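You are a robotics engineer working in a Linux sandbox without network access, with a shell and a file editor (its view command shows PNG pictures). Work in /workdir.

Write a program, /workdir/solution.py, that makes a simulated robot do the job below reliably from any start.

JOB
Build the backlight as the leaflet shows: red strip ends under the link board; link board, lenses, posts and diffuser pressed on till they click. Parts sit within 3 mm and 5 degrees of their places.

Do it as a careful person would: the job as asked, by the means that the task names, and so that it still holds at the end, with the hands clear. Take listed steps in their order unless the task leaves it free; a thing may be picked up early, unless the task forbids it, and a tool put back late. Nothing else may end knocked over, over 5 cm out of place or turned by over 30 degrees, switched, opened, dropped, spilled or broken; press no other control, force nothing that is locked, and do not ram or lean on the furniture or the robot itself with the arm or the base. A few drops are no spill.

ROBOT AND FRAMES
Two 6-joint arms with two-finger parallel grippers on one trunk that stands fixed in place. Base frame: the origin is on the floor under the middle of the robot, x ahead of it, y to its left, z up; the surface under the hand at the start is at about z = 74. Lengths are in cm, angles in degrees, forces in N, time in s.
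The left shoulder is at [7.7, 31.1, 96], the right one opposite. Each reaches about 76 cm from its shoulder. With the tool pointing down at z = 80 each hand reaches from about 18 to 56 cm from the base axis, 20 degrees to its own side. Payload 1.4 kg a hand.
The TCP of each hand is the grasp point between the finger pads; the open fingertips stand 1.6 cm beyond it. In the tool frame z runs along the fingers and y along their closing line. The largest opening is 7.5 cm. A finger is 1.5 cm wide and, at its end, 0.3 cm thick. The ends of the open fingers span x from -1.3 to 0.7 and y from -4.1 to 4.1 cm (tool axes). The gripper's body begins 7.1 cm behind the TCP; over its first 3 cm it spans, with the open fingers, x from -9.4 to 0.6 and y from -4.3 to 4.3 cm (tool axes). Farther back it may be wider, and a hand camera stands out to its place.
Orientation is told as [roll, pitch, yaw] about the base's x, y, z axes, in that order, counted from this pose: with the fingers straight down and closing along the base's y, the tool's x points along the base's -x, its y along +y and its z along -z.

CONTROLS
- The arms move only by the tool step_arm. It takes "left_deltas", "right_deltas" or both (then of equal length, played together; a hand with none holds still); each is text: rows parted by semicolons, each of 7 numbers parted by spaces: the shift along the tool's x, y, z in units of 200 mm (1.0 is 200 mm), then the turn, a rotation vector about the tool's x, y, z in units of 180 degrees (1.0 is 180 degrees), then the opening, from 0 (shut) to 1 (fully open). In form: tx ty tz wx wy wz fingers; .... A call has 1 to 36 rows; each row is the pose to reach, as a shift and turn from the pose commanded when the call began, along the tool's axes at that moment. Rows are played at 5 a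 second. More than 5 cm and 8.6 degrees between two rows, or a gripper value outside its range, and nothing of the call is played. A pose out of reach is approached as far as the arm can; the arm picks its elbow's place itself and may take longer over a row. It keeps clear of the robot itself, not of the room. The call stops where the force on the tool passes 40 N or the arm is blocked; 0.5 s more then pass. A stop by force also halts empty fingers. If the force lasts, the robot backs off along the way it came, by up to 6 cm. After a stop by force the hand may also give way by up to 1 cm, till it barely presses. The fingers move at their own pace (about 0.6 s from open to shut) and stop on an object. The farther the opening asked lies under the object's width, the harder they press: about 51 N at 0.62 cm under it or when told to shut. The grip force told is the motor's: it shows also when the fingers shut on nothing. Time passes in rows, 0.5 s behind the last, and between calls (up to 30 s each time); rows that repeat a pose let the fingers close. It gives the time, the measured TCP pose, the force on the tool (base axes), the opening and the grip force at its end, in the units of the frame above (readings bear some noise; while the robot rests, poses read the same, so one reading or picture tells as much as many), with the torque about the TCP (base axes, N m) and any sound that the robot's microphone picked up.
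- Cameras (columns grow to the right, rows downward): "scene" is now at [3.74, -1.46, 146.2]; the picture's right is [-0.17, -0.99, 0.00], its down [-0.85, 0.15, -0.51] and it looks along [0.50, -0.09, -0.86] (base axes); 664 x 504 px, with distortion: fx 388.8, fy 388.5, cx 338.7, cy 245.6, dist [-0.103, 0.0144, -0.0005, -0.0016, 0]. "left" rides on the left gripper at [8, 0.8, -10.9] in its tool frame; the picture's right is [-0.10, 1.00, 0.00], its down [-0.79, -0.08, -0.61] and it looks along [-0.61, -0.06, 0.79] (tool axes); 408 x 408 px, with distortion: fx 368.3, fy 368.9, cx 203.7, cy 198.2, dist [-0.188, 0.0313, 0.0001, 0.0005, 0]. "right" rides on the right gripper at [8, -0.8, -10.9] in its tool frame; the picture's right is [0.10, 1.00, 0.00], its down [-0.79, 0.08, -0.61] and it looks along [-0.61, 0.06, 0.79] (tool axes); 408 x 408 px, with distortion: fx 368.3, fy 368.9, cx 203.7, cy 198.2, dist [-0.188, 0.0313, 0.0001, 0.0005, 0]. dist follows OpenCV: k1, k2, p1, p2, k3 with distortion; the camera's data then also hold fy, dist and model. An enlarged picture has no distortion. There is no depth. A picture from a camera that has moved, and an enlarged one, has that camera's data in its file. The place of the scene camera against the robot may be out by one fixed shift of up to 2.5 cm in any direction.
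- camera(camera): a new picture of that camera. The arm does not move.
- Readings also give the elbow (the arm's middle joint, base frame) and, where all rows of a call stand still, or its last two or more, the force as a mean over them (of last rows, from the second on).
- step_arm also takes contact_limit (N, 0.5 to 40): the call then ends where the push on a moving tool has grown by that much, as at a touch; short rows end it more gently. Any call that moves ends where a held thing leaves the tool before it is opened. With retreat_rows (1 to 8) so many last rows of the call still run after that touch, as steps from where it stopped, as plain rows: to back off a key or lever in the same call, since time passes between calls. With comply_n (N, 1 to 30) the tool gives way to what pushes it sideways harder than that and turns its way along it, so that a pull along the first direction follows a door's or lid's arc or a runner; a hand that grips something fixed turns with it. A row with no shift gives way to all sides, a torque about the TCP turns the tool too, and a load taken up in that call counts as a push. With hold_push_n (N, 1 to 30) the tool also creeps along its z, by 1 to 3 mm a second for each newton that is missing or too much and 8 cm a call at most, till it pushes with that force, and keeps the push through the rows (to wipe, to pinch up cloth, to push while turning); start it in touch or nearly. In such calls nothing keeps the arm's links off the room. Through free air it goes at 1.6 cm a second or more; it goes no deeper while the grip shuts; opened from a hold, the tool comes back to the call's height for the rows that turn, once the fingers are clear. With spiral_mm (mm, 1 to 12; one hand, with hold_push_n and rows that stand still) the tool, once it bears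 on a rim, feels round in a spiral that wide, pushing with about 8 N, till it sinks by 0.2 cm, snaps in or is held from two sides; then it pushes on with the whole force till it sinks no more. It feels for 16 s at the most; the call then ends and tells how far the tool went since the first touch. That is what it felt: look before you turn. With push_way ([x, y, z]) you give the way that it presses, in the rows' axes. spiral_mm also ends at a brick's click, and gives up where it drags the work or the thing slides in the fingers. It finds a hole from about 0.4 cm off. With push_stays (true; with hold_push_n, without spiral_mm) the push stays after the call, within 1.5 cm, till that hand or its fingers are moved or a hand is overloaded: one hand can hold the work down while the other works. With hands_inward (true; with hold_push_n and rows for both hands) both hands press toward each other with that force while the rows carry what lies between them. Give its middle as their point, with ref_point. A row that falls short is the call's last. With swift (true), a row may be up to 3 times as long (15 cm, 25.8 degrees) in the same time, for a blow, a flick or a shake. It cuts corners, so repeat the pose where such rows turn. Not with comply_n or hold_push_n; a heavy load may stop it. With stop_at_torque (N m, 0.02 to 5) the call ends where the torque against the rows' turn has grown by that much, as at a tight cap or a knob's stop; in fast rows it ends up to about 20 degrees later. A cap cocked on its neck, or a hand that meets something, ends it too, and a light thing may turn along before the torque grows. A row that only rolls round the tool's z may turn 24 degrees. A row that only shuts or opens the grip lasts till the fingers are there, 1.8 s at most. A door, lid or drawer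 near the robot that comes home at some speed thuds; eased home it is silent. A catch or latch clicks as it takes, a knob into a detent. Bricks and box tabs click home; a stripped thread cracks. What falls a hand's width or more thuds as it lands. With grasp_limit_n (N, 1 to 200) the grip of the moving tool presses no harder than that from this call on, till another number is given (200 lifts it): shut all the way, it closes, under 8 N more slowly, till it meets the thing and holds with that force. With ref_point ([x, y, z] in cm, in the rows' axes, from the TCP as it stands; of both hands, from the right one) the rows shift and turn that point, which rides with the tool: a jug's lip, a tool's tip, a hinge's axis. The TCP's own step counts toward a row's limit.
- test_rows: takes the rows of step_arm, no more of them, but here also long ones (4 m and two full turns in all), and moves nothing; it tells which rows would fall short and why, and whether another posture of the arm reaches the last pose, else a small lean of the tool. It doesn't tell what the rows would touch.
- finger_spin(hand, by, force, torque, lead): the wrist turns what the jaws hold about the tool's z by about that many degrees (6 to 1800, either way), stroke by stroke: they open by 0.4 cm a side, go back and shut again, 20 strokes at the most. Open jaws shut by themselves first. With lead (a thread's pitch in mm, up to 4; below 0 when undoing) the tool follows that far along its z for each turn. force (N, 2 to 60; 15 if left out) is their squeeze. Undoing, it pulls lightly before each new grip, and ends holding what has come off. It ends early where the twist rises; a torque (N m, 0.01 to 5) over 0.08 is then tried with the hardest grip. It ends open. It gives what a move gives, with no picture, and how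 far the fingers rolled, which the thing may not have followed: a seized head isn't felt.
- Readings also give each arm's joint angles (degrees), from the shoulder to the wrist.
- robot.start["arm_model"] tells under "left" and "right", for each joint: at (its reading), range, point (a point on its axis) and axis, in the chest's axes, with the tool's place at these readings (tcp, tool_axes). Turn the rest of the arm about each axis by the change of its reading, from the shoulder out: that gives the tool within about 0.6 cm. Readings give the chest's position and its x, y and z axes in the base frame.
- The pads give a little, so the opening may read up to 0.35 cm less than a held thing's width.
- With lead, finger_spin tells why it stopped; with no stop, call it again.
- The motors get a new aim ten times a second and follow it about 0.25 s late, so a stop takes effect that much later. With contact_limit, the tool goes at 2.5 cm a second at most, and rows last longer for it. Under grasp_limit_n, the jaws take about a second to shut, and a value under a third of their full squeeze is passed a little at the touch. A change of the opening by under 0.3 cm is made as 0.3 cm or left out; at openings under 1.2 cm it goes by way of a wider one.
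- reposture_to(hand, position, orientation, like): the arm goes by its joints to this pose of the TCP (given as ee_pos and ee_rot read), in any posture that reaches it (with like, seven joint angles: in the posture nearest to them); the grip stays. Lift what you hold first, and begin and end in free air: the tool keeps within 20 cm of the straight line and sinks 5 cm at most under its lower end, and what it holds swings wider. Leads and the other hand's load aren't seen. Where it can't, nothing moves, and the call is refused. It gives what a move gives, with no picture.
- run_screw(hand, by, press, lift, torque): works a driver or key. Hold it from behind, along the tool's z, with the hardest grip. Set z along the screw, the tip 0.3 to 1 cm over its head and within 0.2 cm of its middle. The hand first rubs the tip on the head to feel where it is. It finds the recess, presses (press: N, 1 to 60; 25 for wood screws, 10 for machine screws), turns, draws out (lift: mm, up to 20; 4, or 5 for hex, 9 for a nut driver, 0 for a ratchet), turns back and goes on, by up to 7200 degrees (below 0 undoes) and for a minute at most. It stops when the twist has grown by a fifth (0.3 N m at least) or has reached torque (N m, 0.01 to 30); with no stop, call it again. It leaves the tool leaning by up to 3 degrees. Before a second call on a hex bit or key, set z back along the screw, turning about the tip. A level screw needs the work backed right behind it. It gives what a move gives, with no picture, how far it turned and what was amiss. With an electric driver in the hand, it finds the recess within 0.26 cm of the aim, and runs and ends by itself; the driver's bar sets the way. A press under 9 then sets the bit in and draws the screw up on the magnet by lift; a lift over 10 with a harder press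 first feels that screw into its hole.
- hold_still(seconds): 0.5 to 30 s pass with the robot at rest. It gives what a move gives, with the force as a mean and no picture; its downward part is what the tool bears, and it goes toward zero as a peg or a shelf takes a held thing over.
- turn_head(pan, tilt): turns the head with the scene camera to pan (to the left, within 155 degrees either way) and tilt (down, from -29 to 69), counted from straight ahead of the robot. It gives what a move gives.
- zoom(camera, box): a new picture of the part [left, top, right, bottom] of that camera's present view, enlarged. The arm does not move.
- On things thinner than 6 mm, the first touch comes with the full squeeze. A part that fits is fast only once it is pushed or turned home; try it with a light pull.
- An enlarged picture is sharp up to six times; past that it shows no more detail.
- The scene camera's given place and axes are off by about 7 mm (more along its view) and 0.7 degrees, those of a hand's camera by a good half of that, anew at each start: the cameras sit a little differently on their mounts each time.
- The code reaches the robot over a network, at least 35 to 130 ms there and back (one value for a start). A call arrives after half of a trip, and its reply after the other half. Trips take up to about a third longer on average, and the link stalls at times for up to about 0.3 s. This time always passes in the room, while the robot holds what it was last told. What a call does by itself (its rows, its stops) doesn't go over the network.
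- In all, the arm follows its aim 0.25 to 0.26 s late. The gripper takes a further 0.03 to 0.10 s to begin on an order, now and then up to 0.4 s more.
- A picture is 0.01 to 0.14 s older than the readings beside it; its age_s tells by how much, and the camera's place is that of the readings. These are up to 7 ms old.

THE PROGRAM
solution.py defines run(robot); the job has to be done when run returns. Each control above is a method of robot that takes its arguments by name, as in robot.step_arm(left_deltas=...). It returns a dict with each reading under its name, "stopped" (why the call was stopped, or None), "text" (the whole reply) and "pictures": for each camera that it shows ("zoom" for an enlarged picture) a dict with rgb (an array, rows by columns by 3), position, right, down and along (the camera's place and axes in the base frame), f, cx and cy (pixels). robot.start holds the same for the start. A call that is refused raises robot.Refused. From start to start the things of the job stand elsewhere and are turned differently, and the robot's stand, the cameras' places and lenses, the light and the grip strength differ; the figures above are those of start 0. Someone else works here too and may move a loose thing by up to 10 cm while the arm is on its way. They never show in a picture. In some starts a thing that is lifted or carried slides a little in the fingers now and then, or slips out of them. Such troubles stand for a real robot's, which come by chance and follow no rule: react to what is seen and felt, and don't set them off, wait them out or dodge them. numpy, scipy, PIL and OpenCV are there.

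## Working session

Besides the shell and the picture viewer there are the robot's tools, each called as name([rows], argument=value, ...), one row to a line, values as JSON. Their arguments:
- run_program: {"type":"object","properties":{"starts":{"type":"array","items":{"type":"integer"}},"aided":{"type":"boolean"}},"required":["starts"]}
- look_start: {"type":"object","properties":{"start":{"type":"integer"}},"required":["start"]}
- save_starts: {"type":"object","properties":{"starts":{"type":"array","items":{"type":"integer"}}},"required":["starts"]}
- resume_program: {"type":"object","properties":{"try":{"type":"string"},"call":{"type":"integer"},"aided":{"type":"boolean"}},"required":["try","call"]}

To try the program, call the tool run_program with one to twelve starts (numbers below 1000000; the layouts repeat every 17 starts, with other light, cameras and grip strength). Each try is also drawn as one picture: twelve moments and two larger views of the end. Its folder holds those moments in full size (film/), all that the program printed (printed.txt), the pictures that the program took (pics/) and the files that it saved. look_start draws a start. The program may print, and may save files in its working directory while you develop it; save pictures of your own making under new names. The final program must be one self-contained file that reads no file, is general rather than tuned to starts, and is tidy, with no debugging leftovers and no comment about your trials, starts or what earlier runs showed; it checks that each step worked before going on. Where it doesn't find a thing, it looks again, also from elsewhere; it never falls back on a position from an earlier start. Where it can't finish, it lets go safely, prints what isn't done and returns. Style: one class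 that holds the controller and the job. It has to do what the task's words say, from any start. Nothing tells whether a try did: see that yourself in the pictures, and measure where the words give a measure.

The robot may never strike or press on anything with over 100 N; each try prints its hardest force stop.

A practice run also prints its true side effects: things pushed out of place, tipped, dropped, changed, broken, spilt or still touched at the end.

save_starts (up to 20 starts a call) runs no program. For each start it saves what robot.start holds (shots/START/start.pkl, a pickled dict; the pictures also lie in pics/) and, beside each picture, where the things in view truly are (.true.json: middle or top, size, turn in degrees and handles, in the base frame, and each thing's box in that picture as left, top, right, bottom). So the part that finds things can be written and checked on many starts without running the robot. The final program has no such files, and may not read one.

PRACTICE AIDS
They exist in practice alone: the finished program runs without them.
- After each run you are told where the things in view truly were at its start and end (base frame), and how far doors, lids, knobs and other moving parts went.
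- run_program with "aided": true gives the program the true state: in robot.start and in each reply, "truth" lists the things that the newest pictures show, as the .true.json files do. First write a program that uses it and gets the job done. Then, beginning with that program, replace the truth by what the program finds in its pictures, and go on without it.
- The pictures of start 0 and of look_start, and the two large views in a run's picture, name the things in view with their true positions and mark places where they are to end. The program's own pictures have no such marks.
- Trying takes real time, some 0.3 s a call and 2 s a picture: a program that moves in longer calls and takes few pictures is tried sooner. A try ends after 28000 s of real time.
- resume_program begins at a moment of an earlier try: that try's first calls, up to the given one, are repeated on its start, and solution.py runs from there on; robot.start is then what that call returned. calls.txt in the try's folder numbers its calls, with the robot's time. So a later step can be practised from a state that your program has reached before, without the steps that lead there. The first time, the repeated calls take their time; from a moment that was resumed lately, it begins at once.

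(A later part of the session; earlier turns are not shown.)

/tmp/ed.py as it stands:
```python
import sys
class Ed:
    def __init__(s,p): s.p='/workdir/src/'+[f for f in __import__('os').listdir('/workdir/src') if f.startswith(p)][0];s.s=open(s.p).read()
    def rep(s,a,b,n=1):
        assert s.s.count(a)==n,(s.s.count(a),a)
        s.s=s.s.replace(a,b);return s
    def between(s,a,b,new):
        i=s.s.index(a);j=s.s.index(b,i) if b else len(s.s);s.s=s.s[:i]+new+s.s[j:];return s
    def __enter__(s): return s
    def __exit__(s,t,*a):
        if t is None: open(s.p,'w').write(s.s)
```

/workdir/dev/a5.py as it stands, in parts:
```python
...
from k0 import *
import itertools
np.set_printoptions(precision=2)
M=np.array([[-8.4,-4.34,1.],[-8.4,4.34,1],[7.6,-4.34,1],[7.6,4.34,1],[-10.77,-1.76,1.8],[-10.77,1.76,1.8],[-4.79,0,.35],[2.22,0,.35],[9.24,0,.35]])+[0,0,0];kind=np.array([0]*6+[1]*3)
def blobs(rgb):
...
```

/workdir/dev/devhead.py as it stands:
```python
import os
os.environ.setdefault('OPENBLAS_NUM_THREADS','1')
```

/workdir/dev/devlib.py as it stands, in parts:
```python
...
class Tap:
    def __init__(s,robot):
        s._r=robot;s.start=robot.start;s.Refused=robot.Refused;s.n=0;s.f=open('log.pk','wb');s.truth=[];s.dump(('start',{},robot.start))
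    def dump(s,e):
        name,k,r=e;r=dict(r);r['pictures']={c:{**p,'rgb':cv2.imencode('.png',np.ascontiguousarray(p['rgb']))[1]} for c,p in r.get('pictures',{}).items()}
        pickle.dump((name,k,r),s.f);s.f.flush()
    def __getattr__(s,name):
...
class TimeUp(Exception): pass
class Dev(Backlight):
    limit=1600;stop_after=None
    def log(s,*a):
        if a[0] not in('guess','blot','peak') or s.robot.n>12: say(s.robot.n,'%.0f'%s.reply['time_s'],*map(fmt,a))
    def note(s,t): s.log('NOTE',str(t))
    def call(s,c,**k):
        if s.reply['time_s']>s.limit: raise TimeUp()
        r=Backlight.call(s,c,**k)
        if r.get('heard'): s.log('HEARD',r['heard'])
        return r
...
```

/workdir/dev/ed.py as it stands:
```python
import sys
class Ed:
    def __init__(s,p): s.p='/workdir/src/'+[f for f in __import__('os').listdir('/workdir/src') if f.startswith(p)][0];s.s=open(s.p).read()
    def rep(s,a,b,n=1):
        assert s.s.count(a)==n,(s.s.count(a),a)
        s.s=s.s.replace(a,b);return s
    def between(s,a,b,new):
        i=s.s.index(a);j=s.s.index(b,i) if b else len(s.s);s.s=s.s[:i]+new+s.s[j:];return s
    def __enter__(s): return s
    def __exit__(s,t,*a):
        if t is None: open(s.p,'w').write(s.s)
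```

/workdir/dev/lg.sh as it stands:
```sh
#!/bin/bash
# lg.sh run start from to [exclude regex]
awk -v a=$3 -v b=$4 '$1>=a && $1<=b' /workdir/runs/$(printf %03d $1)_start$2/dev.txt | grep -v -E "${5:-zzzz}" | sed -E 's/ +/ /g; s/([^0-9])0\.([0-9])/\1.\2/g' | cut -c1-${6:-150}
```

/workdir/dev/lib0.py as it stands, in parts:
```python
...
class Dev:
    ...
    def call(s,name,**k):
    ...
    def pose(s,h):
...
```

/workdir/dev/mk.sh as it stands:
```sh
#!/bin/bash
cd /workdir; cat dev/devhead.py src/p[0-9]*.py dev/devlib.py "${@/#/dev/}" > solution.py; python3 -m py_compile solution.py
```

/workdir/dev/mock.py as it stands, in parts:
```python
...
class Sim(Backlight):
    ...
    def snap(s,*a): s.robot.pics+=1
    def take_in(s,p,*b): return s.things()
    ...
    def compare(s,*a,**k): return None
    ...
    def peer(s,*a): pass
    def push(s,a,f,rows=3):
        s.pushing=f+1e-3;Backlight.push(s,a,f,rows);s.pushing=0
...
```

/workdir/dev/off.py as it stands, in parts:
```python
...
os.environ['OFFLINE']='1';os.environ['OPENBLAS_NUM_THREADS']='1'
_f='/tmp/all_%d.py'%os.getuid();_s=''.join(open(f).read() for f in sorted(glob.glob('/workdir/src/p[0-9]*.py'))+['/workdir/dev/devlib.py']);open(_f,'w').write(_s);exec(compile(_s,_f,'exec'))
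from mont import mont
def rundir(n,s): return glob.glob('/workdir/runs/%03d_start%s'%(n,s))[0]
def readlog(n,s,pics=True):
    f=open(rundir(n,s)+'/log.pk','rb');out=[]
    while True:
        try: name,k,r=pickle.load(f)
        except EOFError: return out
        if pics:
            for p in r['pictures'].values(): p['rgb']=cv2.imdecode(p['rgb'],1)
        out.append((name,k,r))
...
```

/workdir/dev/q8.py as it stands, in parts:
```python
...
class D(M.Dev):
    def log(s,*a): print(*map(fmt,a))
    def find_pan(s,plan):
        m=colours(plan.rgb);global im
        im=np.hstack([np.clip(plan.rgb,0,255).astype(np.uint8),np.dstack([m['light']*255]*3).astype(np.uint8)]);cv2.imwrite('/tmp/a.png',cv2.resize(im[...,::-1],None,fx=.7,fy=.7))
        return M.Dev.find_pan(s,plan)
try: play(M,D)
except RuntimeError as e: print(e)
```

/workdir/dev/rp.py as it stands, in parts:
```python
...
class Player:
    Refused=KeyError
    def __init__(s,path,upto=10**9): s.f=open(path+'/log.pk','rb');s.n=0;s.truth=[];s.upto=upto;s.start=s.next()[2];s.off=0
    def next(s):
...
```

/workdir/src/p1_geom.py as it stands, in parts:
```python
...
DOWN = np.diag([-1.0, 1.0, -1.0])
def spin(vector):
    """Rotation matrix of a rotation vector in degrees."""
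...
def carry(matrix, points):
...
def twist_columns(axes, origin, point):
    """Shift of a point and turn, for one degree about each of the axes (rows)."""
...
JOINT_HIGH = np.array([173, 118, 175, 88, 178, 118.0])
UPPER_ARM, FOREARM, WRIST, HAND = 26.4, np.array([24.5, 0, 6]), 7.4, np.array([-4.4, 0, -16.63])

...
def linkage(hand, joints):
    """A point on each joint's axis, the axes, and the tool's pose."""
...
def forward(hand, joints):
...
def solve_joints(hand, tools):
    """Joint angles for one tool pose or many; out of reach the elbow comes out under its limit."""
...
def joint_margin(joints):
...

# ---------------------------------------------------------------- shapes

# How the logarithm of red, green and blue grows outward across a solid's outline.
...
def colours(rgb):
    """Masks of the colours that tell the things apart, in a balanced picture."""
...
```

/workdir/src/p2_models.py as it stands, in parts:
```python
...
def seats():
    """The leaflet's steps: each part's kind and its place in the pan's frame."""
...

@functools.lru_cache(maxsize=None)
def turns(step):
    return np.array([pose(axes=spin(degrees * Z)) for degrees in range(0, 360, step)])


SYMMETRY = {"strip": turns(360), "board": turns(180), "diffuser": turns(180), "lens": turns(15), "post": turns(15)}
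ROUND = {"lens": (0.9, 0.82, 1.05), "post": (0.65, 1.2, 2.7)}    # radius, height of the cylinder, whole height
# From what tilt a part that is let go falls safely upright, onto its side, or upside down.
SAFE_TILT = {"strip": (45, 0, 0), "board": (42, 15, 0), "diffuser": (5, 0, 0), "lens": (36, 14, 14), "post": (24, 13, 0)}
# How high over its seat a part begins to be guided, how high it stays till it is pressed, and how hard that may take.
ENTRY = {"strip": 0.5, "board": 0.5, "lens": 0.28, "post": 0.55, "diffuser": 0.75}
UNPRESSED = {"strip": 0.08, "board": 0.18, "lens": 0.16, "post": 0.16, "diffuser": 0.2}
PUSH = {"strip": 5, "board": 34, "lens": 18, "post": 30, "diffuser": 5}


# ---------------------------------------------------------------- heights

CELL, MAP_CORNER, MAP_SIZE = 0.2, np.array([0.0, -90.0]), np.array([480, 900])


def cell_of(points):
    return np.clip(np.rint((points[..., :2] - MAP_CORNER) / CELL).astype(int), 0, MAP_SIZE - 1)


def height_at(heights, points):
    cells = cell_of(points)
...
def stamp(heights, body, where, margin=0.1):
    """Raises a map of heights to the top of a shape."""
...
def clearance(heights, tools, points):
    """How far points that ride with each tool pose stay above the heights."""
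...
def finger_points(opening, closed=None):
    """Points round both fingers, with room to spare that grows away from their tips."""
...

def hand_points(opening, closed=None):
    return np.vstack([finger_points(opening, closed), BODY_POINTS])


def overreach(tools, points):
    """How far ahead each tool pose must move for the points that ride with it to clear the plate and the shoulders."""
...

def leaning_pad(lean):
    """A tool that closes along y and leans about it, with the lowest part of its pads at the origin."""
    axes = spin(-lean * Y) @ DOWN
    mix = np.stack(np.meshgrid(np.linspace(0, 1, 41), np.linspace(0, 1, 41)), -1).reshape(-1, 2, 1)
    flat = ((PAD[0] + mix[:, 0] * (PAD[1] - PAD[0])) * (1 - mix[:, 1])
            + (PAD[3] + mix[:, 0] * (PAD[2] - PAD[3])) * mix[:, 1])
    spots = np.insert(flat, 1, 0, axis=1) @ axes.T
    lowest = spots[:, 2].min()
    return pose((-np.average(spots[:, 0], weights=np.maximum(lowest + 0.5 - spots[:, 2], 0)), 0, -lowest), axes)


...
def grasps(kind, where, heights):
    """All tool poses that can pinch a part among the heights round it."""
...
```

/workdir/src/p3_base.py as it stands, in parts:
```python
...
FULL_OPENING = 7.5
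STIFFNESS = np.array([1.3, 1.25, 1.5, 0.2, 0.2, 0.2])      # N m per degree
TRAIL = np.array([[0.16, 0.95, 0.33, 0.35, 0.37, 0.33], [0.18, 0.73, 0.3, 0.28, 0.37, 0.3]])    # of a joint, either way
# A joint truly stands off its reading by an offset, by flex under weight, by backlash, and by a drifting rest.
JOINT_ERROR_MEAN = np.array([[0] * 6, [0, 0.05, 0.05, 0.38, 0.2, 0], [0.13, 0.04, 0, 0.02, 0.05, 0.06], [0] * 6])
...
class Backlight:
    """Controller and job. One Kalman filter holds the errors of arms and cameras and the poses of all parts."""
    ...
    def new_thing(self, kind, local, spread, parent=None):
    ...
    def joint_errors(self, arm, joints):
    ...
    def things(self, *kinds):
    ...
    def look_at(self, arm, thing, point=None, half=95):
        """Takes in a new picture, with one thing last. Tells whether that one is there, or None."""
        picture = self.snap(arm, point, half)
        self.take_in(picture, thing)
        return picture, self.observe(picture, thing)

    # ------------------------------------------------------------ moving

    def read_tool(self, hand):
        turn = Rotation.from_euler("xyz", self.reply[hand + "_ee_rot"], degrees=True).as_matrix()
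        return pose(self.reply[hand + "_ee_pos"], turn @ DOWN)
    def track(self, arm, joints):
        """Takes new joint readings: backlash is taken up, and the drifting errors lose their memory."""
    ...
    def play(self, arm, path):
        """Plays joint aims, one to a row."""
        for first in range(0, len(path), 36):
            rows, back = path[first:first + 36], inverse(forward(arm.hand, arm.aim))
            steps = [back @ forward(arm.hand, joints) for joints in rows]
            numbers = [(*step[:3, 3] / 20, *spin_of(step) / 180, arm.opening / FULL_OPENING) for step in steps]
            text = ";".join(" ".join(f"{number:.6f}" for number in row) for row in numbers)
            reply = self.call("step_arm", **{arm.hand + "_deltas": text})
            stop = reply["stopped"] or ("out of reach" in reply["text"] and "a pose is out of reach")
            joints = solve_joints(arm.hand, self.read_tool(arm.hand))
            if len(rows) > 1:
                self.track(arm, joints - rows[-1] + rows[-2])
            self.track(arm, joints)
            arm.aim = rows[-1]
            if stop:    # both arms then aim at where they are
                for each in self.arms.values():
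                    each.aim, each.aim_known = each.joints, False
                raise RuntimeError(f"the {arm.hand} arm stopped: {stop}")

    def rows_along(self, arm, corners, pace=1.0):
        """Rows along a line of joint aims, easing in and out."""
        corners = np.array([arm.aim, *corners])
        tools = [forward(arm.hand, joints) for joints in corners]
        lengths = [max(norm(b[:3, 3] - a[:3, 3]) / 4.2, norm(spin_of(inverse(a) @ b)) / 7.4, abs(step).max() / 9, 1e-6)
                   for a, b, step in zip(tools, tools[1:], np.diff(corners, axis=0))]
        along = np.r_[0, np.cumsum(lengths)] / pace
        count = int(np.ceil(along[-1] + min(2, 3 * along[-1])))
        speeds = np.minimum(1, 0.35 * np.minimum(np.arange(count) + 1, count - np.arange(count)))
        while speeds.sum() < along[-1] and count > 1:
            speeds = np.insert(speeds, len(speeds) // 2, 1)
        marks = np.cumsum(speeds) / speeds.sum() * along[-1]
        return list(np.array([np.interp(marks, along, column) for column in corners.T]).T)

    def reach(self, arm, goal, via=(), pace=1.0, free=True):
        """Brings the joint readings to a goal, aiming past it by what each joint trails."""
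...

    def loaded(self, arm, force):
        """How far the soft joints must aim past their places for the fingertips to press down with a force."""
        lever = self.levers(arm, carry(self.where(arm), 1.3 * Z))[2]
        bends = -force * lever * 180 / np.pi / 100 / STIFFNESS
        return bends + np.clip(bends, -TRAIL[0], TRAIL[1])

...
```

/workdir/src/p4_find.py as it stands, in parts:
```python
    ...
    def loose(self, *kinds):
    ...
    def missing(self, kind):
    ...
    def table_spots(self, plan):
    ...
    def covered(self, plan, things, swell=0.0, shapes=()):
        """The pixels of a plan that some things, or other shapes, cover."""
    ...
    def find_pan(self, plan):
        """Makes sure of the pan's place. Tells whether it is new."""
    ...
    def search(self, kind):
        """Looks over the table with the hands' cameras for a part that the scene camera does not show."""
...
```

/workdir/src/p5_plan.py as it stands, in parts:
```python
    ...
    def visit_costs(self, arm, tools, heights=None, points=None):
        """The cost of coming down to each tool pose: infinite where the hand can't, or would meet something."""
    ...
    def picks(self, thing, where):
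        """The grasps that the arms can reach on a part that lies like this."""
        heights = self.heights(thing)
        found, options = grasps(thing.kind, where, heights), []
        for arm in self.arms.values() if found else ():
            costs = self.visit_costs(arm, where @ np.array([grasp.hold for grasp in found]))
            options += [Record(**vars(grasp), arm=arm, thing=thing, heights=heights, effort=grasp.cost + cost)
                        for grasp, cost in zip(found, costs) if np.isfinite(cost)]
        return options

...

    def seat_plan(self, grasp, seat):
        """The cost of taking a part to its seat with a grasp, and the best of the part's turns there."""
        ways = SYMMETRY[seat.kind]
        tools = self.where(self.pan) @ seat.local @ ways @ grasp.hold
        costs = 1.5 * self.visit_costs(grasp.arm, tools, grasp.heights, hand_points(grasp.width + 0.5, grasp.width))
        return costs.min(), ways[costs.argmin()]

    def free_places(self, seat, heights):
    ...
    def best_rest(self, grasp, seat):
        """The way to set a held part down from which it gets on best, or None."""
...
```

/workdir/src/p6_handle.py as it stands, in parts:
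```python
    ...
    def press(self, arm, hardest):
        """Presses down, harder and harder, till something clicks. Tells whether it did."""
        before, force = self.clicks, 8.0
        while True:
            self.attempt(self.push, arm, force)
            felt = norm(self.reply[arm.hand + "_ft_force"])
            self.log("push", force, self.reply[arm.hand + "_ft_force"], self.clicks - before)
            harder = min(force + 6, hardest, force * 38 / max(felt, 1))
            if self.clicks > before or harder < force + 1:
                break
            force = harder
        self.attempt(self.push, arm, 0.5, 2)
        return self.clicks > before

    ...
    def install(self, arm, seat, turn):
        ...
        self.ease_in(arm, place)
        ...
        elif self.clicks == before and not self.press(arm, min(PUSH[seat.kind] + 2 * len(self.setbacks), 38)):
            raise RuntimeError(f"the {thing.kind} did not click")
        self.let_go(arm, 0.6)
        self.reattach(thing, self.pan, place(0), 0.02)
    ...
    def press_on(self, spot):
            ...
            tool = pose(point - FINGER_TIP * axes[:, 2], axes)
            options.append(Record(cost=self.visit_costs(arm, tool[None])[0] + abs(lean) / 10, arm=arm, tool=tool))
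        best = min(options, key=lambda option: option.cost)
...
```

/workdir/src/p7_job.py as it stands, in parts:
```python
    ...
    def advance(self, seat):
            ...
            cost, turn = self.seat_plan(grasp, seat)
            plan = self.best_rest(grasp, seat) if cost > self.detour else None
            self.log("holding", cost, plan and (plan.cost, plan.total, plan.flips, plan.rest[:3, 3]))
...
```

```bash
cd /workdir/dev; export PYTHONPATH=$PYTHONPATH:.; cat > t6.py <<'EOF'
from off import *
def yielding(hand, joints, force):
    points, axes, tool = linkage(hand, joints)
    bends = -force * twist_columns(axes, points, carry(tool, 1.3 * Z))[2] * 180 / np.pi / 100 / STIFFNESS
    return bends + np.clip(bends, -TRAIL[0], TRAIL[1])
T=pose([39.98, -20.19, 77.16],Rotation.from_euler('xyz',[1.4, -41.6, 1.8],degrees=True).as_matrix()@DOWN);j=solve_joints('right',T);print(j)
for F in(8,14,17,20,23,26,32):
    a=j+yielding('right',j,F);A=forward('right',a);P=carry(A,hand_points(1.6));k=P[:,0].argmin();print(F,a,A[:3,3],overreach(A,hand_points(1.6)),P[k],hand_points(1.6)[k])
# thin walls between the points of the hand
H=stamp(np.full(MAP_SIZE,TABLE,np.float32),SHAPES['pan'],pose((41.5,-15.7,74),spin(-122*Z)))
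D=cv2.dilate(H,np.ones((5,5),np.uint8))
for yaw in range(0,360,30):
    W=pose((33.17,-3.08,74.65),spin(yaw*Z)@spin(90*Y))
    G=grasps('post',W,H);tools=W@np.array([g.hold for g in G])
    c=clearance(D,tools,BODY_POINTS);f=clearance(D,tools,finger_points(2.7,1.3)[24*5:])
    print(yaw,len(G),'body',(c<-.3).sum(),c.min().round(1),'fingers',(f<-.3).sum(),f.min().round(1))
EOF
python3 t6.py
```

```text
[ 19.24  21.2  145.59 -27.38 100.11  13.16]
8 [ 19.24  24.12 147.2  -21.84  99.09  13.09] [ 35.72 -21.37  73.95] 0.0 [ 20.51 -19.36  79.64] [  9.8   2.8 -12.8]
14 [ 19.24  25.75 148.19 -17.89  98.59  13.05] [ 32.79 -22.24  72.38] 0.0 [ 18.29 -20.11  79.66] [  9.8   2.8 -12.8]
17 [ 19.24  26.57 148.68 -15.91  98.35  13.02] [ 31.28 -22.7   71.72] 0.0 [ 17.2  -20.47  79.76] [  9.8   2.8 -12.8]
20 [ 19.24  27.39 149.17 -13.94  98.1   13.  ] [ 29.75 -23.16  71.15] 0.25080508912780175 [ 16.14 -20.83  79.92] [  9.8   2.8 -12.8]
23 [ 19.24  28.21 149.66 -11.97  97.85  12.97] [ 28.21 -23.62  70.67] 1.5051488860807076 [ 15.09 -21.17  80.15] [  9.8   2.8 -12.8]
26 [ 19.24  29.03 150.15  -9.99  97.61  12.95] [ 26.65 -24.09  70.28] 2.5180229441659545 [ 14.08 -21.51  80.43] [  9.8   2.8 -12.8]
32 [ 19.24  30.67 151.14  -6.04  97.12  12.9 ] [ 23.53 -25.03  69.75] 4.450415125285211 [ 12.15 -22.16  81.15] [  9.8   2.8 -12.8]
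0 52 body 0 0.3 fingers 10 -1.7
30 52 body 0 0.6 fingers 4 -1.2
60 54 body 0 0.6 fingers 1 -0.7
90 53 body 2 -1.1 fingers 1 -0.6
120 56 body 0 0.6 fingers 2 -0.7
150 58 body 0 0.2 fingers 2 -1.2
180 51 body 0 0.3 fingers 0 -0.1
210 54 body 0 0.6 fingers 1 -0.7
240 54 body 0 0.6 fingers 0 -0.1
270 49 body 0 0.3 fingers 3 -1.2
300 52 body 0 0.6 fingers 7 -1.1
330 56 body 1 -1.1 fingers 8 -1.7
```

```bash
cd /workdir/dev; export PYTHONPATH=$PYTHONPATH:.; cp -r ../src /workdir/dev/src_018; cat > e8.py <<'EOF'
from ed import Ed
with Ed('p1') as e:
    e.rep("import itertools\n","import itertools\nimport re\n")
    e.rep('''UPPER_ARM, FOREARM, WRIST, HAND =''','''STIFFNESS = np.array([1.3, 1.25, 1.5, 0.2, 0.2, 0.2])      # N m per degree
TRAIL = np.array([[0.16, 0.95, 0.33, 0.35, 0.37, 0.33], [0.18, 0.73, 0.3, 0.28, 0.37, 0.3]])    # of a joint, either way
UPPER_ARM, FOREARM, WRIST, HAND =''')
    e.rep('''# ---------------------------------------------------------------- shapes
''','''def bends(hand, joints, force):
    """How far the soft joints must aim past their places for the fingertips to press down with a force."""
    points, axes, tool = linkage(hand, joints)
    angles = -force * np.degrees(twist_columns(axes, points, carry(tool, 1.3 * Z))[2]) / 100 / STIFFNESS
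    return angles + np.clip(angles, -TRAIL[0], TRAIL[1])


# ---------------------------------------------------------------- shapes
''')
with Ed('p2') as e:
    e.between('@functools.lru_cache(maxsize=None)\ndef finger_points','def hand_points','''@functools.lru_cache(maxsize=None)
def finger_points(opening, closed=None):
    """Points round both fingers, with room to spare that grows away from their tips."""
    points = []
    for step, back in enumerate(np.arange(0, 8.8, 0.3)):
        spare, whole_ring = 0.1 * back, step < 3 or step % 4 == 0
        outer = opening / 2 + np.interp(back, (0, 2.4, 8.7), (0.35, 0.85, 3.0)) + spare
        points += [(x, side * y, FINGER_TIP - back) for side in (1, -1)
                   for x in np.linspace(0.67 + spare, -0.5 - 0.8 * back - spare, 2 + 2 * whole_ring)
                   for y in np.linspace((closed or opening) / 2 + 0.15, outer, 2 + whole_ring)]
    return np.array(points)


def face_points(xs, ys, z):
    """Points on a rectangle; along its rim they lie so close that no thin wall gets between them."""
    columns, rows = (enumerate(np.linspace(a, b, int((b - a) / 0.45) + 2)) for a, b in (xs, ys))
    return [(x, y, z) for (i, x), (j, y) in itertools.product(columns, rows) if x in xs or y in ys or i % 4 == j % 4 == 0]


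BODY_POINTS = np.array([*face_points((-10, 1.2), (-5, 5), -6.6), *face_points((2, 9.8), (-2.8, 2.8), -9.2),
                        *itertools.product((2, 6, 9.8), np.linspace(-2.8, 2.8, 5), (-12.8,)),
                        *itertools.product((-10, -4, 1.2), (-6.4, 0, 6.4), (-10, -13, -16, -19, -22))])


''')
    e.rep('''def leaning_pad(lean):''','''def cramp(hand, tool, force):
    """A cost for pressing down in a pose, high where the soft arm would have to aim into the plate or past a limit."""
    joints = solve_joints(hand, tool)
    aims = joints + np.outer((0.5, 1), bends(hand, joints, force))
    short = overreach(np.array([forward(hand, aim) for aim in aims]), hand_points(2.5)).max()
    return min(20 * short, 12 + 3 * short) + 3 * max(-joint_margin(aims).min(), 0)


def leaning_pad(lean):''')
with Ed('p3') as e:
    e.rep('''STIFFNESS = np.array([1.3, 1.25, 1.5, 0.2, 0.2, 0.2])      # N m per degree
TRAIL = np.array([[0.16, 0.95, 0.33, 0.35, 0.37, 0.33], [0.18, 0.73, 0.3, 0.28, 0.37, 0.3]])    # of a joint, either way
''','')
    e.between('''            stop = reply["stopped"] or''','''    def rows_along''','''            joints = solve_joints(arm.hand, self.read_tool(arm.hand))
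            if len(rows) > 1:
                self.track(arm, joints - rows[-1] + rows[-2])
            self.track(arm, joints)
            arm.aim = rows[-1]
            if reply["stopped"]:    # both arms then aim at where they are
                for each in self.arms.values():
                    each.aim, each.aim_known = each.joints, False
                raise RuntimeError(f"the {arm.hand} arm stopped: {reply['stopped']}")
            if self.fell_short():
                arm.aim, arm.aim_known = rows[self.fell_short() - 1], False
                raise RuntimeError(f"a pose is out of the {arm.hand} arm's reach")

    def fell_short(self):
        """The number of the row at which the last move ended for want of reach, or 0."""
        found = re.search(r"out of reach[^\\n]*?rows? (\\d+)", self.reply["text"])
        return int(found[1]) if found else 0

''')
    e.between('''    def loaded(self, arm, force):''','''    def push(''','''    def loaded(self, arm, force):
        return bends(arm.hand, arm.joints + self.joint_errors(arm, arm.joints), force)

''')
    e.rep('''        picture = self.snap(arm, point, half)
        self.take_in(picture, thing)
''','''        picture = self.snap(arm, point, half)
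        fit = self.compare(picture, thing)
        if fit and fit.share < 0.5:    # the arm may not have come to rest yet
            self.call("hold_still", seconds=2)
            self.track(arm, solve_joints(arm.hand, self.read_tool(arm.hand)))
            picture = self.snap(arm, point, half)
        self.take_in(picture, thing)
''')
with Ed('p5') as e:
    e.rep('''        return costs.min(), ways[costs.argmin()]
''','''        best = self.easiest_press(grasp.arm, tools, costs, PUSH[seat.kind])
        return costs[best], ways[best]
''')
    e.rep('''    def seat_plan(self''','''    def easiest_press(self, arm, tools, costs, force):
        """Adds the cost of pressing to the costs of those tool poses that may be the best, and tells which one is."""
        least = np.inf
        for k in np.argsort(costs):
            if costs[k] < least:
                costs[k] += cramp(arm.hand, tools[k], force)
                least = min(least, costs[k])
        return costs.argmin()

    def seat_plan(self''')
with Ed('p6') as e:
    e.rep('''            if self.clicks > before or harder < force + 1:''','''            if self.clicks > before or harder < force + 1 or self.fell_short():''')
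    e.rep('''            raise RuntimeError(f"the {thing.kind} did not click")
        self.let_go''','''            arm.grasp.failed = True
            raise RuntimeError(f"the {thing.kind} did not click")
        self.let_go''')
    e.rep('''            options.append(Record(cost=self.visit_costs(arm, tool[None])[0] + abs(lean) / 10, arm=arm, tool=tool))''',
'''            cost = self.visit_costs(arm, tool[None])[0] + abs(lean) / 10 + cramp(arm.hand, tool, 34)
            options.append(Record(cost=cost, arm=arm, tool=tool))''')
with Ed('p5') as e:
    e.rep("arm=arm, thing=thing, heights=heights, effort=grasp.cost + cost)","arm=arm, thing=thing, heights=heights, effort=grasp.cost + cost, failed=False)")
with Ed('p7') as e:
    e.rep('''            plan = self.best_rest(grasp, seat) if cost > self.detour else None''','''            cost += 100 * grasp.failed
            plan = self.best_rest(grasp, seat) if cost > self.detour else None''')
EOF
python3 e8.py; grep -h "out of reach" ../runs/0*/printed.txt | head -3 | cut -c1-250; python3 - <<'EOF'
from off import *
print(len(hand_points(2.5)),len(BODY_POINTS))
import glob,re
n=0
for p in glob.glob('/workdir/runs/0*/log.pk'):
    m=re.search(r'(\d+)_start(\d+)',p)
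    try: L=readlog(int(m[1]),int(m[2]),False)
    except Exception as e: continue
    for e in L:
        for l in e[2].get('text','').split('\n'):
            if 'out of reach' in l and n<8: print(l[:260]);n+=1
EOF
cat mock.py | head -70; cat mockall.sh
```

```text
RuntimeError: the left arm stopped: a pose is out of reach
RuntimeError: the left arm stopped: a pose is out of reach
right hand out of reach, approached as far as the arm can: row 1 (row 1: the arm would meet the robot's body; short by 0.4 cm and 1.0 degrees)
660 260
left hand out of reach, approached as far as the arm can: row 16 (row 16: the arm would meet the robot's body; short by 0.6 cm and 5.0 degrees)
left hand out of reach, approached as far as the arm can: row 8 (row 8: joint 4 at its end (1 is at the shoulder); short by 3.1 cm and 4.0 degrees)
left hand out of reach, approached as far as the arm can: row 2 (row 2: the arm would meet the robot's body; short by 0.6 cm and 1.0 degrees)
left hand out of reach, approached as far as the arm can: row 1 (row 1: the arm would meet the robot's body; short by 0.6 cm and 0.0 degrees)
left hand out of reach, approached as far as the arm can: row 2 (row 2: the arm would meet the robot's body; short by 0.8 cm and 1.0 degrees)
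left hand out of reach, approached as far as the arm can: row 2 (row 2: the arm would meet the robot's body; short by 1.3 cm and 0.0 degrees)
from off import *
from d3 import load
import copy,warnings
warnings.simplefilter('ignore',DeprecationWarning)
class Mock:
    Refused=KeyError
    def __init__(s,d,start):
        s.start=start;s.d=d;s.r=dict(d.reply);s.cmd={h:d.read_tool(h) for h in SIDE};s.t=0;s.calls=0;s.pics=0;s.warn=[]
    def out(s,**k):
        r=dict(s.r,time_s=s.t,stopped=None,heard=None,text="",**k);return r
    def step_arm(s,**k):
        (key,txt),=k.items();h=key[:-7];rows=np.array([[float(x) for x in r.split()] for r in txt.split(';')]);prev=s.cmd[h];a=s.d.arms[h]
        assert len(rows)<=36
        for r in rows:
            T=s.cmd[h]@pose(r[:3]*20,spin(r[3:6]*180));st=inverse(prev)@T
            if norm(st[:3,3])>5 or norm(spin_of(st))>8.6: raise KeyError('row too long %s %s'%(norm(st[:3,3]),norm(spin_of(st))))
            j=solve_joints(h,T)
            if joint_margin(j)<0: s.warn.append('limit %s %s'%(h,j))
            W=s.d.footing(a)@forward(h,j+s.d.joint_errors(a,j))
            if overreach(shifted(W,.7*X),s.d.bulk(a))>0: s.warn.append('plate %s %s'%(h,W[:3,3]))
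            if not s.d.pushing and clearance(s.d.ground+(s.d.ground<75)*-5,W,s.d.bulk(a))<0: s.warn.append('tall %s %s'%(h,W[:3,3]))
            prev=T
        s.cmd[h]=T;s.t+=len(rows)/5+.7;s.calls+=1
        j=solve_joints(h,T)
        if not s.d.pushing: s.r[h+'_ee_pos']=T[:3,3];s.r[h+'_ee_rot']=Rotation.from_matrix(T[:3,:3]@DOWN).as_euler('xyz',degrees=True)
        w=rows[-1,6]*7.5;s.r[h+'_width']=max(w,s.d.between.get(h,0)-.1)
        r=s.out()
        if s.d.pushing>10: r['heard']='snap'
        return r
    def turn_head(s,**k): return s.out()
class Sim(Backlight):
    pushing=0;between={}
    def survey(s): 
        for a in s.arms.values(): s.park(a)
        s.up_to_date=True;s.robot.pics+=6;return False
    def snap(s,*a): s.robot.pics+=1
    def take_in(s,p,*b): return s.things()
    def observe(s,*a,**k): return True
    def compare(s,*a,**k): return None
    def view_of_pan(s): return None
    def inspect(s): pass
    def rummage(s,*a): pass
    def peer(s,*a): pass
    def push(s,a,f,rows=3):
        s.pushing=f+1e-3;Backlight.push(s,a,f,rows);s.pushing=0
    def pick(s,g): s.between={g.arm.hand:g.width};s.story.append('%s%s%.0f%s'%(g.thing.kind[0],g.arm.hand[0].upper(),g.effort,'t'*int(g.thin)));Backlight.pick(s,g)
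    def let_go(s,a,g): Backlight.let_go(s,a,g);s.between={}
    def put_down(s,a,p): s.story.append('v%d@%.1f'%(p.flips,carry(p.rest,SHAPES[a.grasp.thing.kind].corners)[:,2].min()-74));Backlight.put_down(s,a,p)
    def drag(s,p):
        W=s.where(p.thing);s.story.append('DRAG');Backlight.drag(s,p);s.new_thing(p.thing.kind,shifted(W,DRAG*p.way),[.1]*6)
    def note(s,t): s.story.append('<%s>'%t)
    def install(s,a,seat,turn): Backlight.install(s,a,seat,turn);s.story.append('|')
def loadc(run_,st):
    f='/tmp/surv_%d_%d.pk'%(run_,st)
    if not os.path.exists(f):
        d,T=load(run_,st);d.survey();del d.park;start=d.robot.start;d.robot=None;d.numbers=None;pickle.dump((d.__dict__,start),open(f,'wb'))
    D,start=pickle.load(open(f,'rb'));d=Sim.__new__(Sim);d.__dict__.update(D);d.numbers=itertools.count(1000);d.robot=Mock(d,start);d.story=[]
    for a in d.arms.values(): a.trail*=0;a.aim=a.joints
    return d
if __name__=='__main__':
  for a in sys.argv[2:]:
    run_,ss=a.split(':')
    for s in map(int,ss.split(',')):
        d=loadc(int(run_),s)
        if sys.argv[1]=='v': d.log=lambda *a:print('     ',*map(fmt,a))
        t0=time.time();d.build();R=d.robot
        print(s,'cpu %.0f t %.0f calls %d pics %d'%(time.time()-t0,R.t,R.calls,R.pics),' '.join(d.story),len(R.warn),R.warn[:1],flush=True)
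cd /workdir/dev; python3 mock.py q 8:1,7,8,12 9:15 > /tmp/r1.txt 2>&1 & python3 mock.py q 9:0,3,5,9,10,13 > /tmp/r2.txt 2>&1; wait; cat /tmp/r1.txt /tmp/r2.txt | sed -E 's/(<[^>]*> )\1+/\1.. /g' | cut -c1-${1:-420}
```

```bash
cd /workdir/dev; export PYTHONPATH=$PYTHONPATH:.; python3 - <<'EOF'
s=open('devlib.py').read()
s=s.replace("""s._r=robot;s.start=robot.start;s.Refused=robot.Refused;s.n=0;s.f=open('log.pk','wb');s.truth=[];s.dump(('start',{},robot.start))""",
"""s._r=robot;s.start=robot.start;s.Refused=robot.Refused;s.n=0;s.f=open('log.pk','wb');s.truth=[];s.part=0
        if len(s.start.get('pictures',{}))<3:
            s.start=dict(robot.hold_still(seconds=.5));s.start['pictures']={c:robot.camera(camera=c)['pictures'][c] for c in('scene','left','right')}
        s.dump(('start',{},s.start))""")
s=s.replace("""        pickle.dump((name,k,r),s.f);s.f.flush()""","""        if s.f.tell()>35e6: s.part+=1;s.f=open('log.pk%d'%s.part,'wb')
        pickle.dump((name,k,r),s.f);s.f.flush()""")
s=s.replace("limit=1600;stop_after=None","limit=1900;stop_after=None;prefill=0")
s=s.replace("""    def survey(s):""","""    def find_pan(s,plan):
        r=Backlight.find_pan(s,plan)
        for seat in s.seats[:s.prefill]: seat.thing=s.new_thing(seat.kind,seat.local.copy(),[.02]*6,s.pan)
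        s.prefill=0;return r
    def survey(s):""")
open('devlib.py','w').write(s)
s=open('off.py').read()
s=s.replace("""    f=open(rundir(n,s)+'/log.pk','rb');out=[]
""","""    import io;f=io.BytesIO(b''.join(open(p,'rb').read() for p in sorted(glob.glob(rundir(n,s)+'/log.pk*'))));out=[]
""")
open('off.py','w').write(s)
s=open('rp.py').read()
s=s.replace("s.f=open(path+'/log.pk','rb');","import io;s.f=io.BytesIO(b''.join(open(p,'rb').read() for p in sorted(glob.glob(path+'/log.pk*'))));")
open('rp.py','w').write(s)
EOF
rm -f /tmp/surv_*; time bash mockall.sh 520
```

```text
1 cpu 30 t 642 calls 305 pics 178 sL1 | sL9 | bR12 v0@0.0 bR1 | lL0 | lL0 | lR1 | lR1 | lL1 | lL1 | lL2 | lL3 | pL2 v0@0.0 pR0 | pL3 v0@0.0 pR1 | pL3 v0@0.0 pR1 | dR1 | <the backlight is built> 4 ['tall right [ 55.19 -14.77  83.65]']
7 cpu 75 t 670 calls 328 pics 192 sR4 | sL8 v0@3.2 sL1 | bL1 | lR1 | lR0 | lR3 | lR5 | lL1 | lL1 | lL2 | lL5 | pL4 v0@0.0 pR1 | pR0 v1@0.0 pR3 v0@0.0 pR0 | pL6 v1@0.0 pL3 v0@0.0 pR0 | dR2 | <the backlight is built> 1 ['tall left [63.64 11.14 81.67]']
8 cpu 157 t 813 calls 395 pics 219 sL1 v0@0.0 sR2t | sL8 v0@0.0 sR5t | bL3 | lR0 | lR1 | lR6 | lL0 v0@0.0 lR1 | lL0 v0@0.0 lR0 | lL0 v0@0.0 lR0 | lL0 v0@0.0 lR0 | lL1 v0@0.0 lR1 | pL5 v0@0.0 pR0 | pR6 v0@0.0 pR0 | pL5 v0@0.0 pR0 | dR1 | <the backlight is built> 2 ['tall right [ 48.05 -46.58  82.87]']
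12 cpu 31 t 659 calls 313 pics 195 sL2 | sL5 | bL3 | lL1 | lL1 | lL1 | lL2 | lL2 | lL4 | DRAG lL5 | DRAG lL5 | pL6 v0@0.0 pL0 | pL5 v0@0.0 pR0 | pL1 v1@0.0 pR4 v0@0.0 pR0 | dR0 | <the backlight is built> 0 []
15 cpu 20 t 618 calls 305 pics 179 sR2 | sR2 | bL5 v0@0.0 bR0 | lR0 | lR0 | lR1 | lR2 | lR2 | lR3 | lL3 | lL2 | pL4 v0@0.0 pR0 | pL5 v0@0.0 pR0 | pL1 v0@-0.0 pR0 | dR4 | <the backlight is built> 4 ['tall right [ 50.15 -43.82  83.81]']
0 cpu 53 t 699 calls 329 pics 194 sL3 | sL5 | DRAG bL9 | lR0 | lL1 | lL2 | lR4 | lL2 | lR3 | lL0 v0@0.0 lR0 | lL6 v0@0.0 lR0 | pR5 v0@0.0 pR0 | pL3 v0@0.0 pR1 | pL3 v0@0.0 pR1 | dR1 | <the backlight is built> 0 []
3 cpu 83 t 677 calls 330 pics 193 sR2 | sR10 | bR4 | lR2 | lR3 | lR4 | lL0 v0@0.0 lR0 | lL1 | lL1 | lL1 | lL2 | pL2 v0@0.0 pR0 | pL0 v1@0.0 pR3 v0@0.0 pR0 | pL1 v1@0.0 pR3 v0@0.0 pR0 | dR1 | <the backlight is built> 2 ['tall right [ 48.19 -28.64  81.93]']
5 cpu 34 t 624 calls 314 pics 186 sL2 | sL9 | bL1 | lR0 | lR0 | lR1 | lR1 | lL0 | lL0 | lR2 | lL1 | pL4 v0@0.0 pL0 | pL0 v1@0.0 pL3 v0@0.0 pR1 | pR12 v1@0.0 pR3 v0@0.0 pR0 | dR0 | <the backlight is built> 0 []
9 cpu 46 t 743 calls 353 pics 207 sR1 | sL2t v0@1.2 sR1 | bR1 | lR0 | lR2 | lR1 | lR1 | lL2 | lR3 | lR5 | lL4 v0@0.0 lR0 | pL5 v0@0.0 pR0 | pR2 v1@0.0 pR2 v0@0.0 pR0 | DRAG pL11 v1@0.0 pR3 v0@0.0 pR0 | dR1 | <the backlight is built> 0 []
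10 cpu 50 t 765 calls 363 pics 215 sL3 | sL1 v0@0.0 sR2t | bL2 | lR0 | lL1 | lR2 | lL3 | lL3 | lL0 v0@0.0 lR0 | lR4 | DRAG lL7 v0@0.0 lR0 | pR3 v0@0.0 pR0 | pL8 v0@0.0 pR0 | DRAG pL10 v1@0.0 pL4 v0@0.0 pR0 | dR1 | <the backlight is built> 0 []
13 cpu 48 t 717 calls 343 pics 209 sR1 | sR1 | bR1 | lR0 | lR1 | lR3 | lL1 | lR4 | lL1 v0@0.0 lR0 | lL4 | lL4 | pL3 v0@0.0 pR0 | DRAG pR3 v1@0.0 pR2 v0@0.0 pR0 | DRAG pR10 v1@0.0 pR3 v0@0.0 pR0 | dR0 | <the backlight is built> 1 ['tall right [ 47.71 -37.25  83.04]']
real	6m19.788s
user	12m19.521s
sys	0m3.263s
```

```bash
cd /workdir/dev; export PYTHONPATH=$PYTHONPATH:.; cat > e8.py <<'EOF'
from ed import Ed
with Ed('p4') as e:
    e.rep('''        pale &= (red > 115) & colours(plan.rgb)["plain"] & free & ~height_at(self.beyond, self.table_spots(plan))
''','''        sheet = self.covered(plan, self.loose("diffuser")) & plan.seen & (red > 115)
        if sheet.any() and self.oriented and self.missing("lens") + self.missing("post") > 0:
            sheet &= ~self.covered(plan, self.things("lens", "post"), 0.2)
            pale[sheet], free[sheet] = red[sheet] < 0.93 * np.median(red[sheet]), True    # there, by its shade
        pale &= (red > 115) & colours(plan.rgb)["plain"] & free & ~height_at(self.beyond, self.table_spots(plan))
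''')
EOF
python3 e8.py; cat > xpre.py <<'EOF'
Dev.prefill=10;Dev.limit=900
def fill(s,seat):
    s.log('==== SEAT',sum(x.thing is not None for x in s.seats),seat.kind);Backlight.fill(s,seat)
    raise TimeUp()
Dev.fill=fill
EOF
bash mk.sh xpre.py
```

```text
(no output)
```

resume_program(try="018_start19", call=487, aided=true)

```text
start 19: the program ran to its end; ended at 878 s after 140 calls; force stops 0; side effects: none; picture: runs/025_start19/film.png
truly, at the start (base frame, cm): backlight pan middle [42.7, -14.2, 75.6], turned -95.0 degrees; light strip middle [25.1, -6.6, 74.4], turned 103.0 degrees; light strip middle [29.1, 30.5, 75.6], turned -81.0 degrees; link board middle [70.6, 16.6, 74.5], turned 96.0 degrees; frosted lens middle [54.6, 12.8, 75.1], turned -127.0 degrees; frosted lens middle [21.1, 15.7, 74.5], turned -80.0 degrees; frosted lens middle [53.6, 3.3, 74.5], turned 176.0 degrees; frosted lens middle [60.4, 17.8, 74.5], turned 51.0 degrees; frosted lens middle [37.5, 15.8, 74.5], turned 113.0 degrees; frosted lens middle [49.9, 3.7, 74.5], turned -6.0 degrees; frosted lens middle [67.1, 24.4, 74.5], turned -153.0 degrees; frosted lens middle [65.5, 36.7, 74.5], turned 152.0 degrees; support post middle [31.9, 6.1, 74.6], turned -52.0 degrees; support post middle [35.7, 40.9, 74.6], turned 113.0 degrees; support post middle [52.6, 39.4, 74.6], turned -73.0 degrees; framed diffuser middle [45.6, -53.3, 75.0], turned 152.0 degrees
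truly, at the end (base frame, cm): backlight pan middle [43.1, -23.2, 75.6], turned -96.0 degrees; light strip middle [47.2, -23.7, 75.4], turned -96.0 degrees; light strip middle [38.9, -22.7, 75.4], turned -96.0 degrees; link board middle [44.3, -12.4, 76.3], turned 83.0 degrees; frosted lens middle [39.6, -16.8, 75.8], turned -102.0 degrees; frosted lens middle [46.1, -33.2, 75.8], turned -82.0 degrees; frosted lens middle [46.7, -28.0, 75.8], turned 174.0 degrees; frosted lens middle [39.0, -22.0, 75.8], turned 13.0 degrees; frosted lens middle [47.3, -22.9, 75.8], turned 64.0 degrees; frosted lens middle [47.9, -17.7, 75.8], turned -36.0 degrees; frosted lens middle [38.5, -27.1, 75.8], turned 92.0 degrees; frosted lens middle [37.9, -32.3, 75.8], turned -29.0 degrees; support post middle [31.9, 6.1, 74.6], turned -52.0 degrees; support post middle [35.7, 40.9, 74.6], turned 113.0 degrees; support post middle [52.6, 39.4, 74.6], turned -73.0 degrees; framed diffuser middle [45.6, -53.3, 75.0], turned 152.0 degrees
filled 11 t 877.8
```

```bash
cd /workdir/dev; export PYTHONPATH=$PYTHONPATH:.; python3 story.py 25:19; bash lg.sh 25 19 0 140 'peak|miss|down|seat|hold |true' 150 | head -50
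```

```text
== 19 svM{lens:1} sv{lens:1} 
 L10@27/737s sv{lens:-2} R <37:lens does not lie as it did> R <49:something keeps fingers from lens> R p8.00 p14.00 p20.00 p24 <89:lens did not click> <93:lens has turned in fingers> v R * p8.00 TIME
7 699 SURVEY moved True {'lens': 1}
20 733 obs False lens 21 [39.46 -27.31 75.27] .58 38 s1
27 737 SURVEY moved False {'lens': 1}
27 737 ==== SEAT 10 lens
33 737 blot 1.00 12.57
33 737 blot 1.00 12.51
33 737 blot 1.00 11.47
33 737 blot 1.00 10.98
33 737 blot .99 10.00
33 737 blot .96 7.21
33 737 guess lens [37.17 -55.77 75.02] .16 .17
33 737 guess lens [37.19 -55.82 76.07] 179.83 .10
33 737 guess lens [36.60 -55.88 75.91] 89.85 .11
33 737 guess lens [37.41 -55.13 75.92] 90.17 .08
33 737 guess post [36.37 -54.89 75.67] 90.03 .20
33 737 guess post [37.86 -56.50 75.67] 90.03 .24
33 737 guess post [36.91 -55.34 75.02] .17 .22
33 737 blot .93 7.06
33 737 guess post [35.59 -49.34 75.68] 90.15 .10
33 737 guess post [34.41 -51.19 75.67] 89.88 .09
33 737 guess post [34.46 -51.16 76.01] 108.31 .05
33 737 guess post [34.81 -49.95 75.02] .16 .12
33 737 guess post [33.69 -48.95 76.27] 57.37 .37
33 737 guess post [33.79 -49.02 76.11] 60.19 .41
33 737 guess lens [35.05 -50.34 75.02] .17 -.00
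33 737 guess lens [34.60 -49.89 75.52] 34.19 .00
33 737 guess lens [35.07 -50.38 76.07] 179.83 .10
33 737 guess lens [35.24 -50.36 76.18] 149.36 .00
33 737 guess lens [34.43 -49.79 75.92] 89.94 -.07
33 737 guess lens [34.56 -49.86 76.68] 155.73 .07
33 737 guess lens [35.36 -50.39 75.92] 90.06 -.10
33 737 blot .92 6.87
33 737 guess lens [37.06 -52.90 75.02] .17 -.00
33 737 guess lens [37.09 -52.94 76.07] 179.81 -.00
33 737 guess lens [36.35 -52.62 75.92] 89.87 -.14
33 737 guess lens [37.45 -52.66 75.92] 90.15 -.14
33 737 guess post [37.06 -51.73 75.68] 90.09 -.00
33 737 guess post [36.97 -53.92 75.67] 89.94 -.00
33 737 guess post [36.81 -52.49 75.02] .16 -.00
33 737 blot .90 5.67
33 737 guess lens [37.93 -45.05 75.03] .17 .57
33 737 guess lens [37.47 -44.61 75.55] 34.96 .50
33 737 guess lens [37.96 -45.09 76.08] 179.84 .35
33 737 guess lens [38.09 -45.13 76.20] 149.83 .64
33 737 guess lens [37.20 -44.84 76.44] 119.15 .60
33 737 guess lens [37.21 -44.89 75.93] 89.87 -.14
33 737 guess lens [37.18 -44.77 76.68] 127.56 .78
33 737 guess lens [38.31 -44.77 75.94] 90.20 .32
33 737 guess lens [37.97 -44.36 76.01] 54.43 .00
33 737 guess lens [38.31 -44.76 75.95] 90.15 -.14
```

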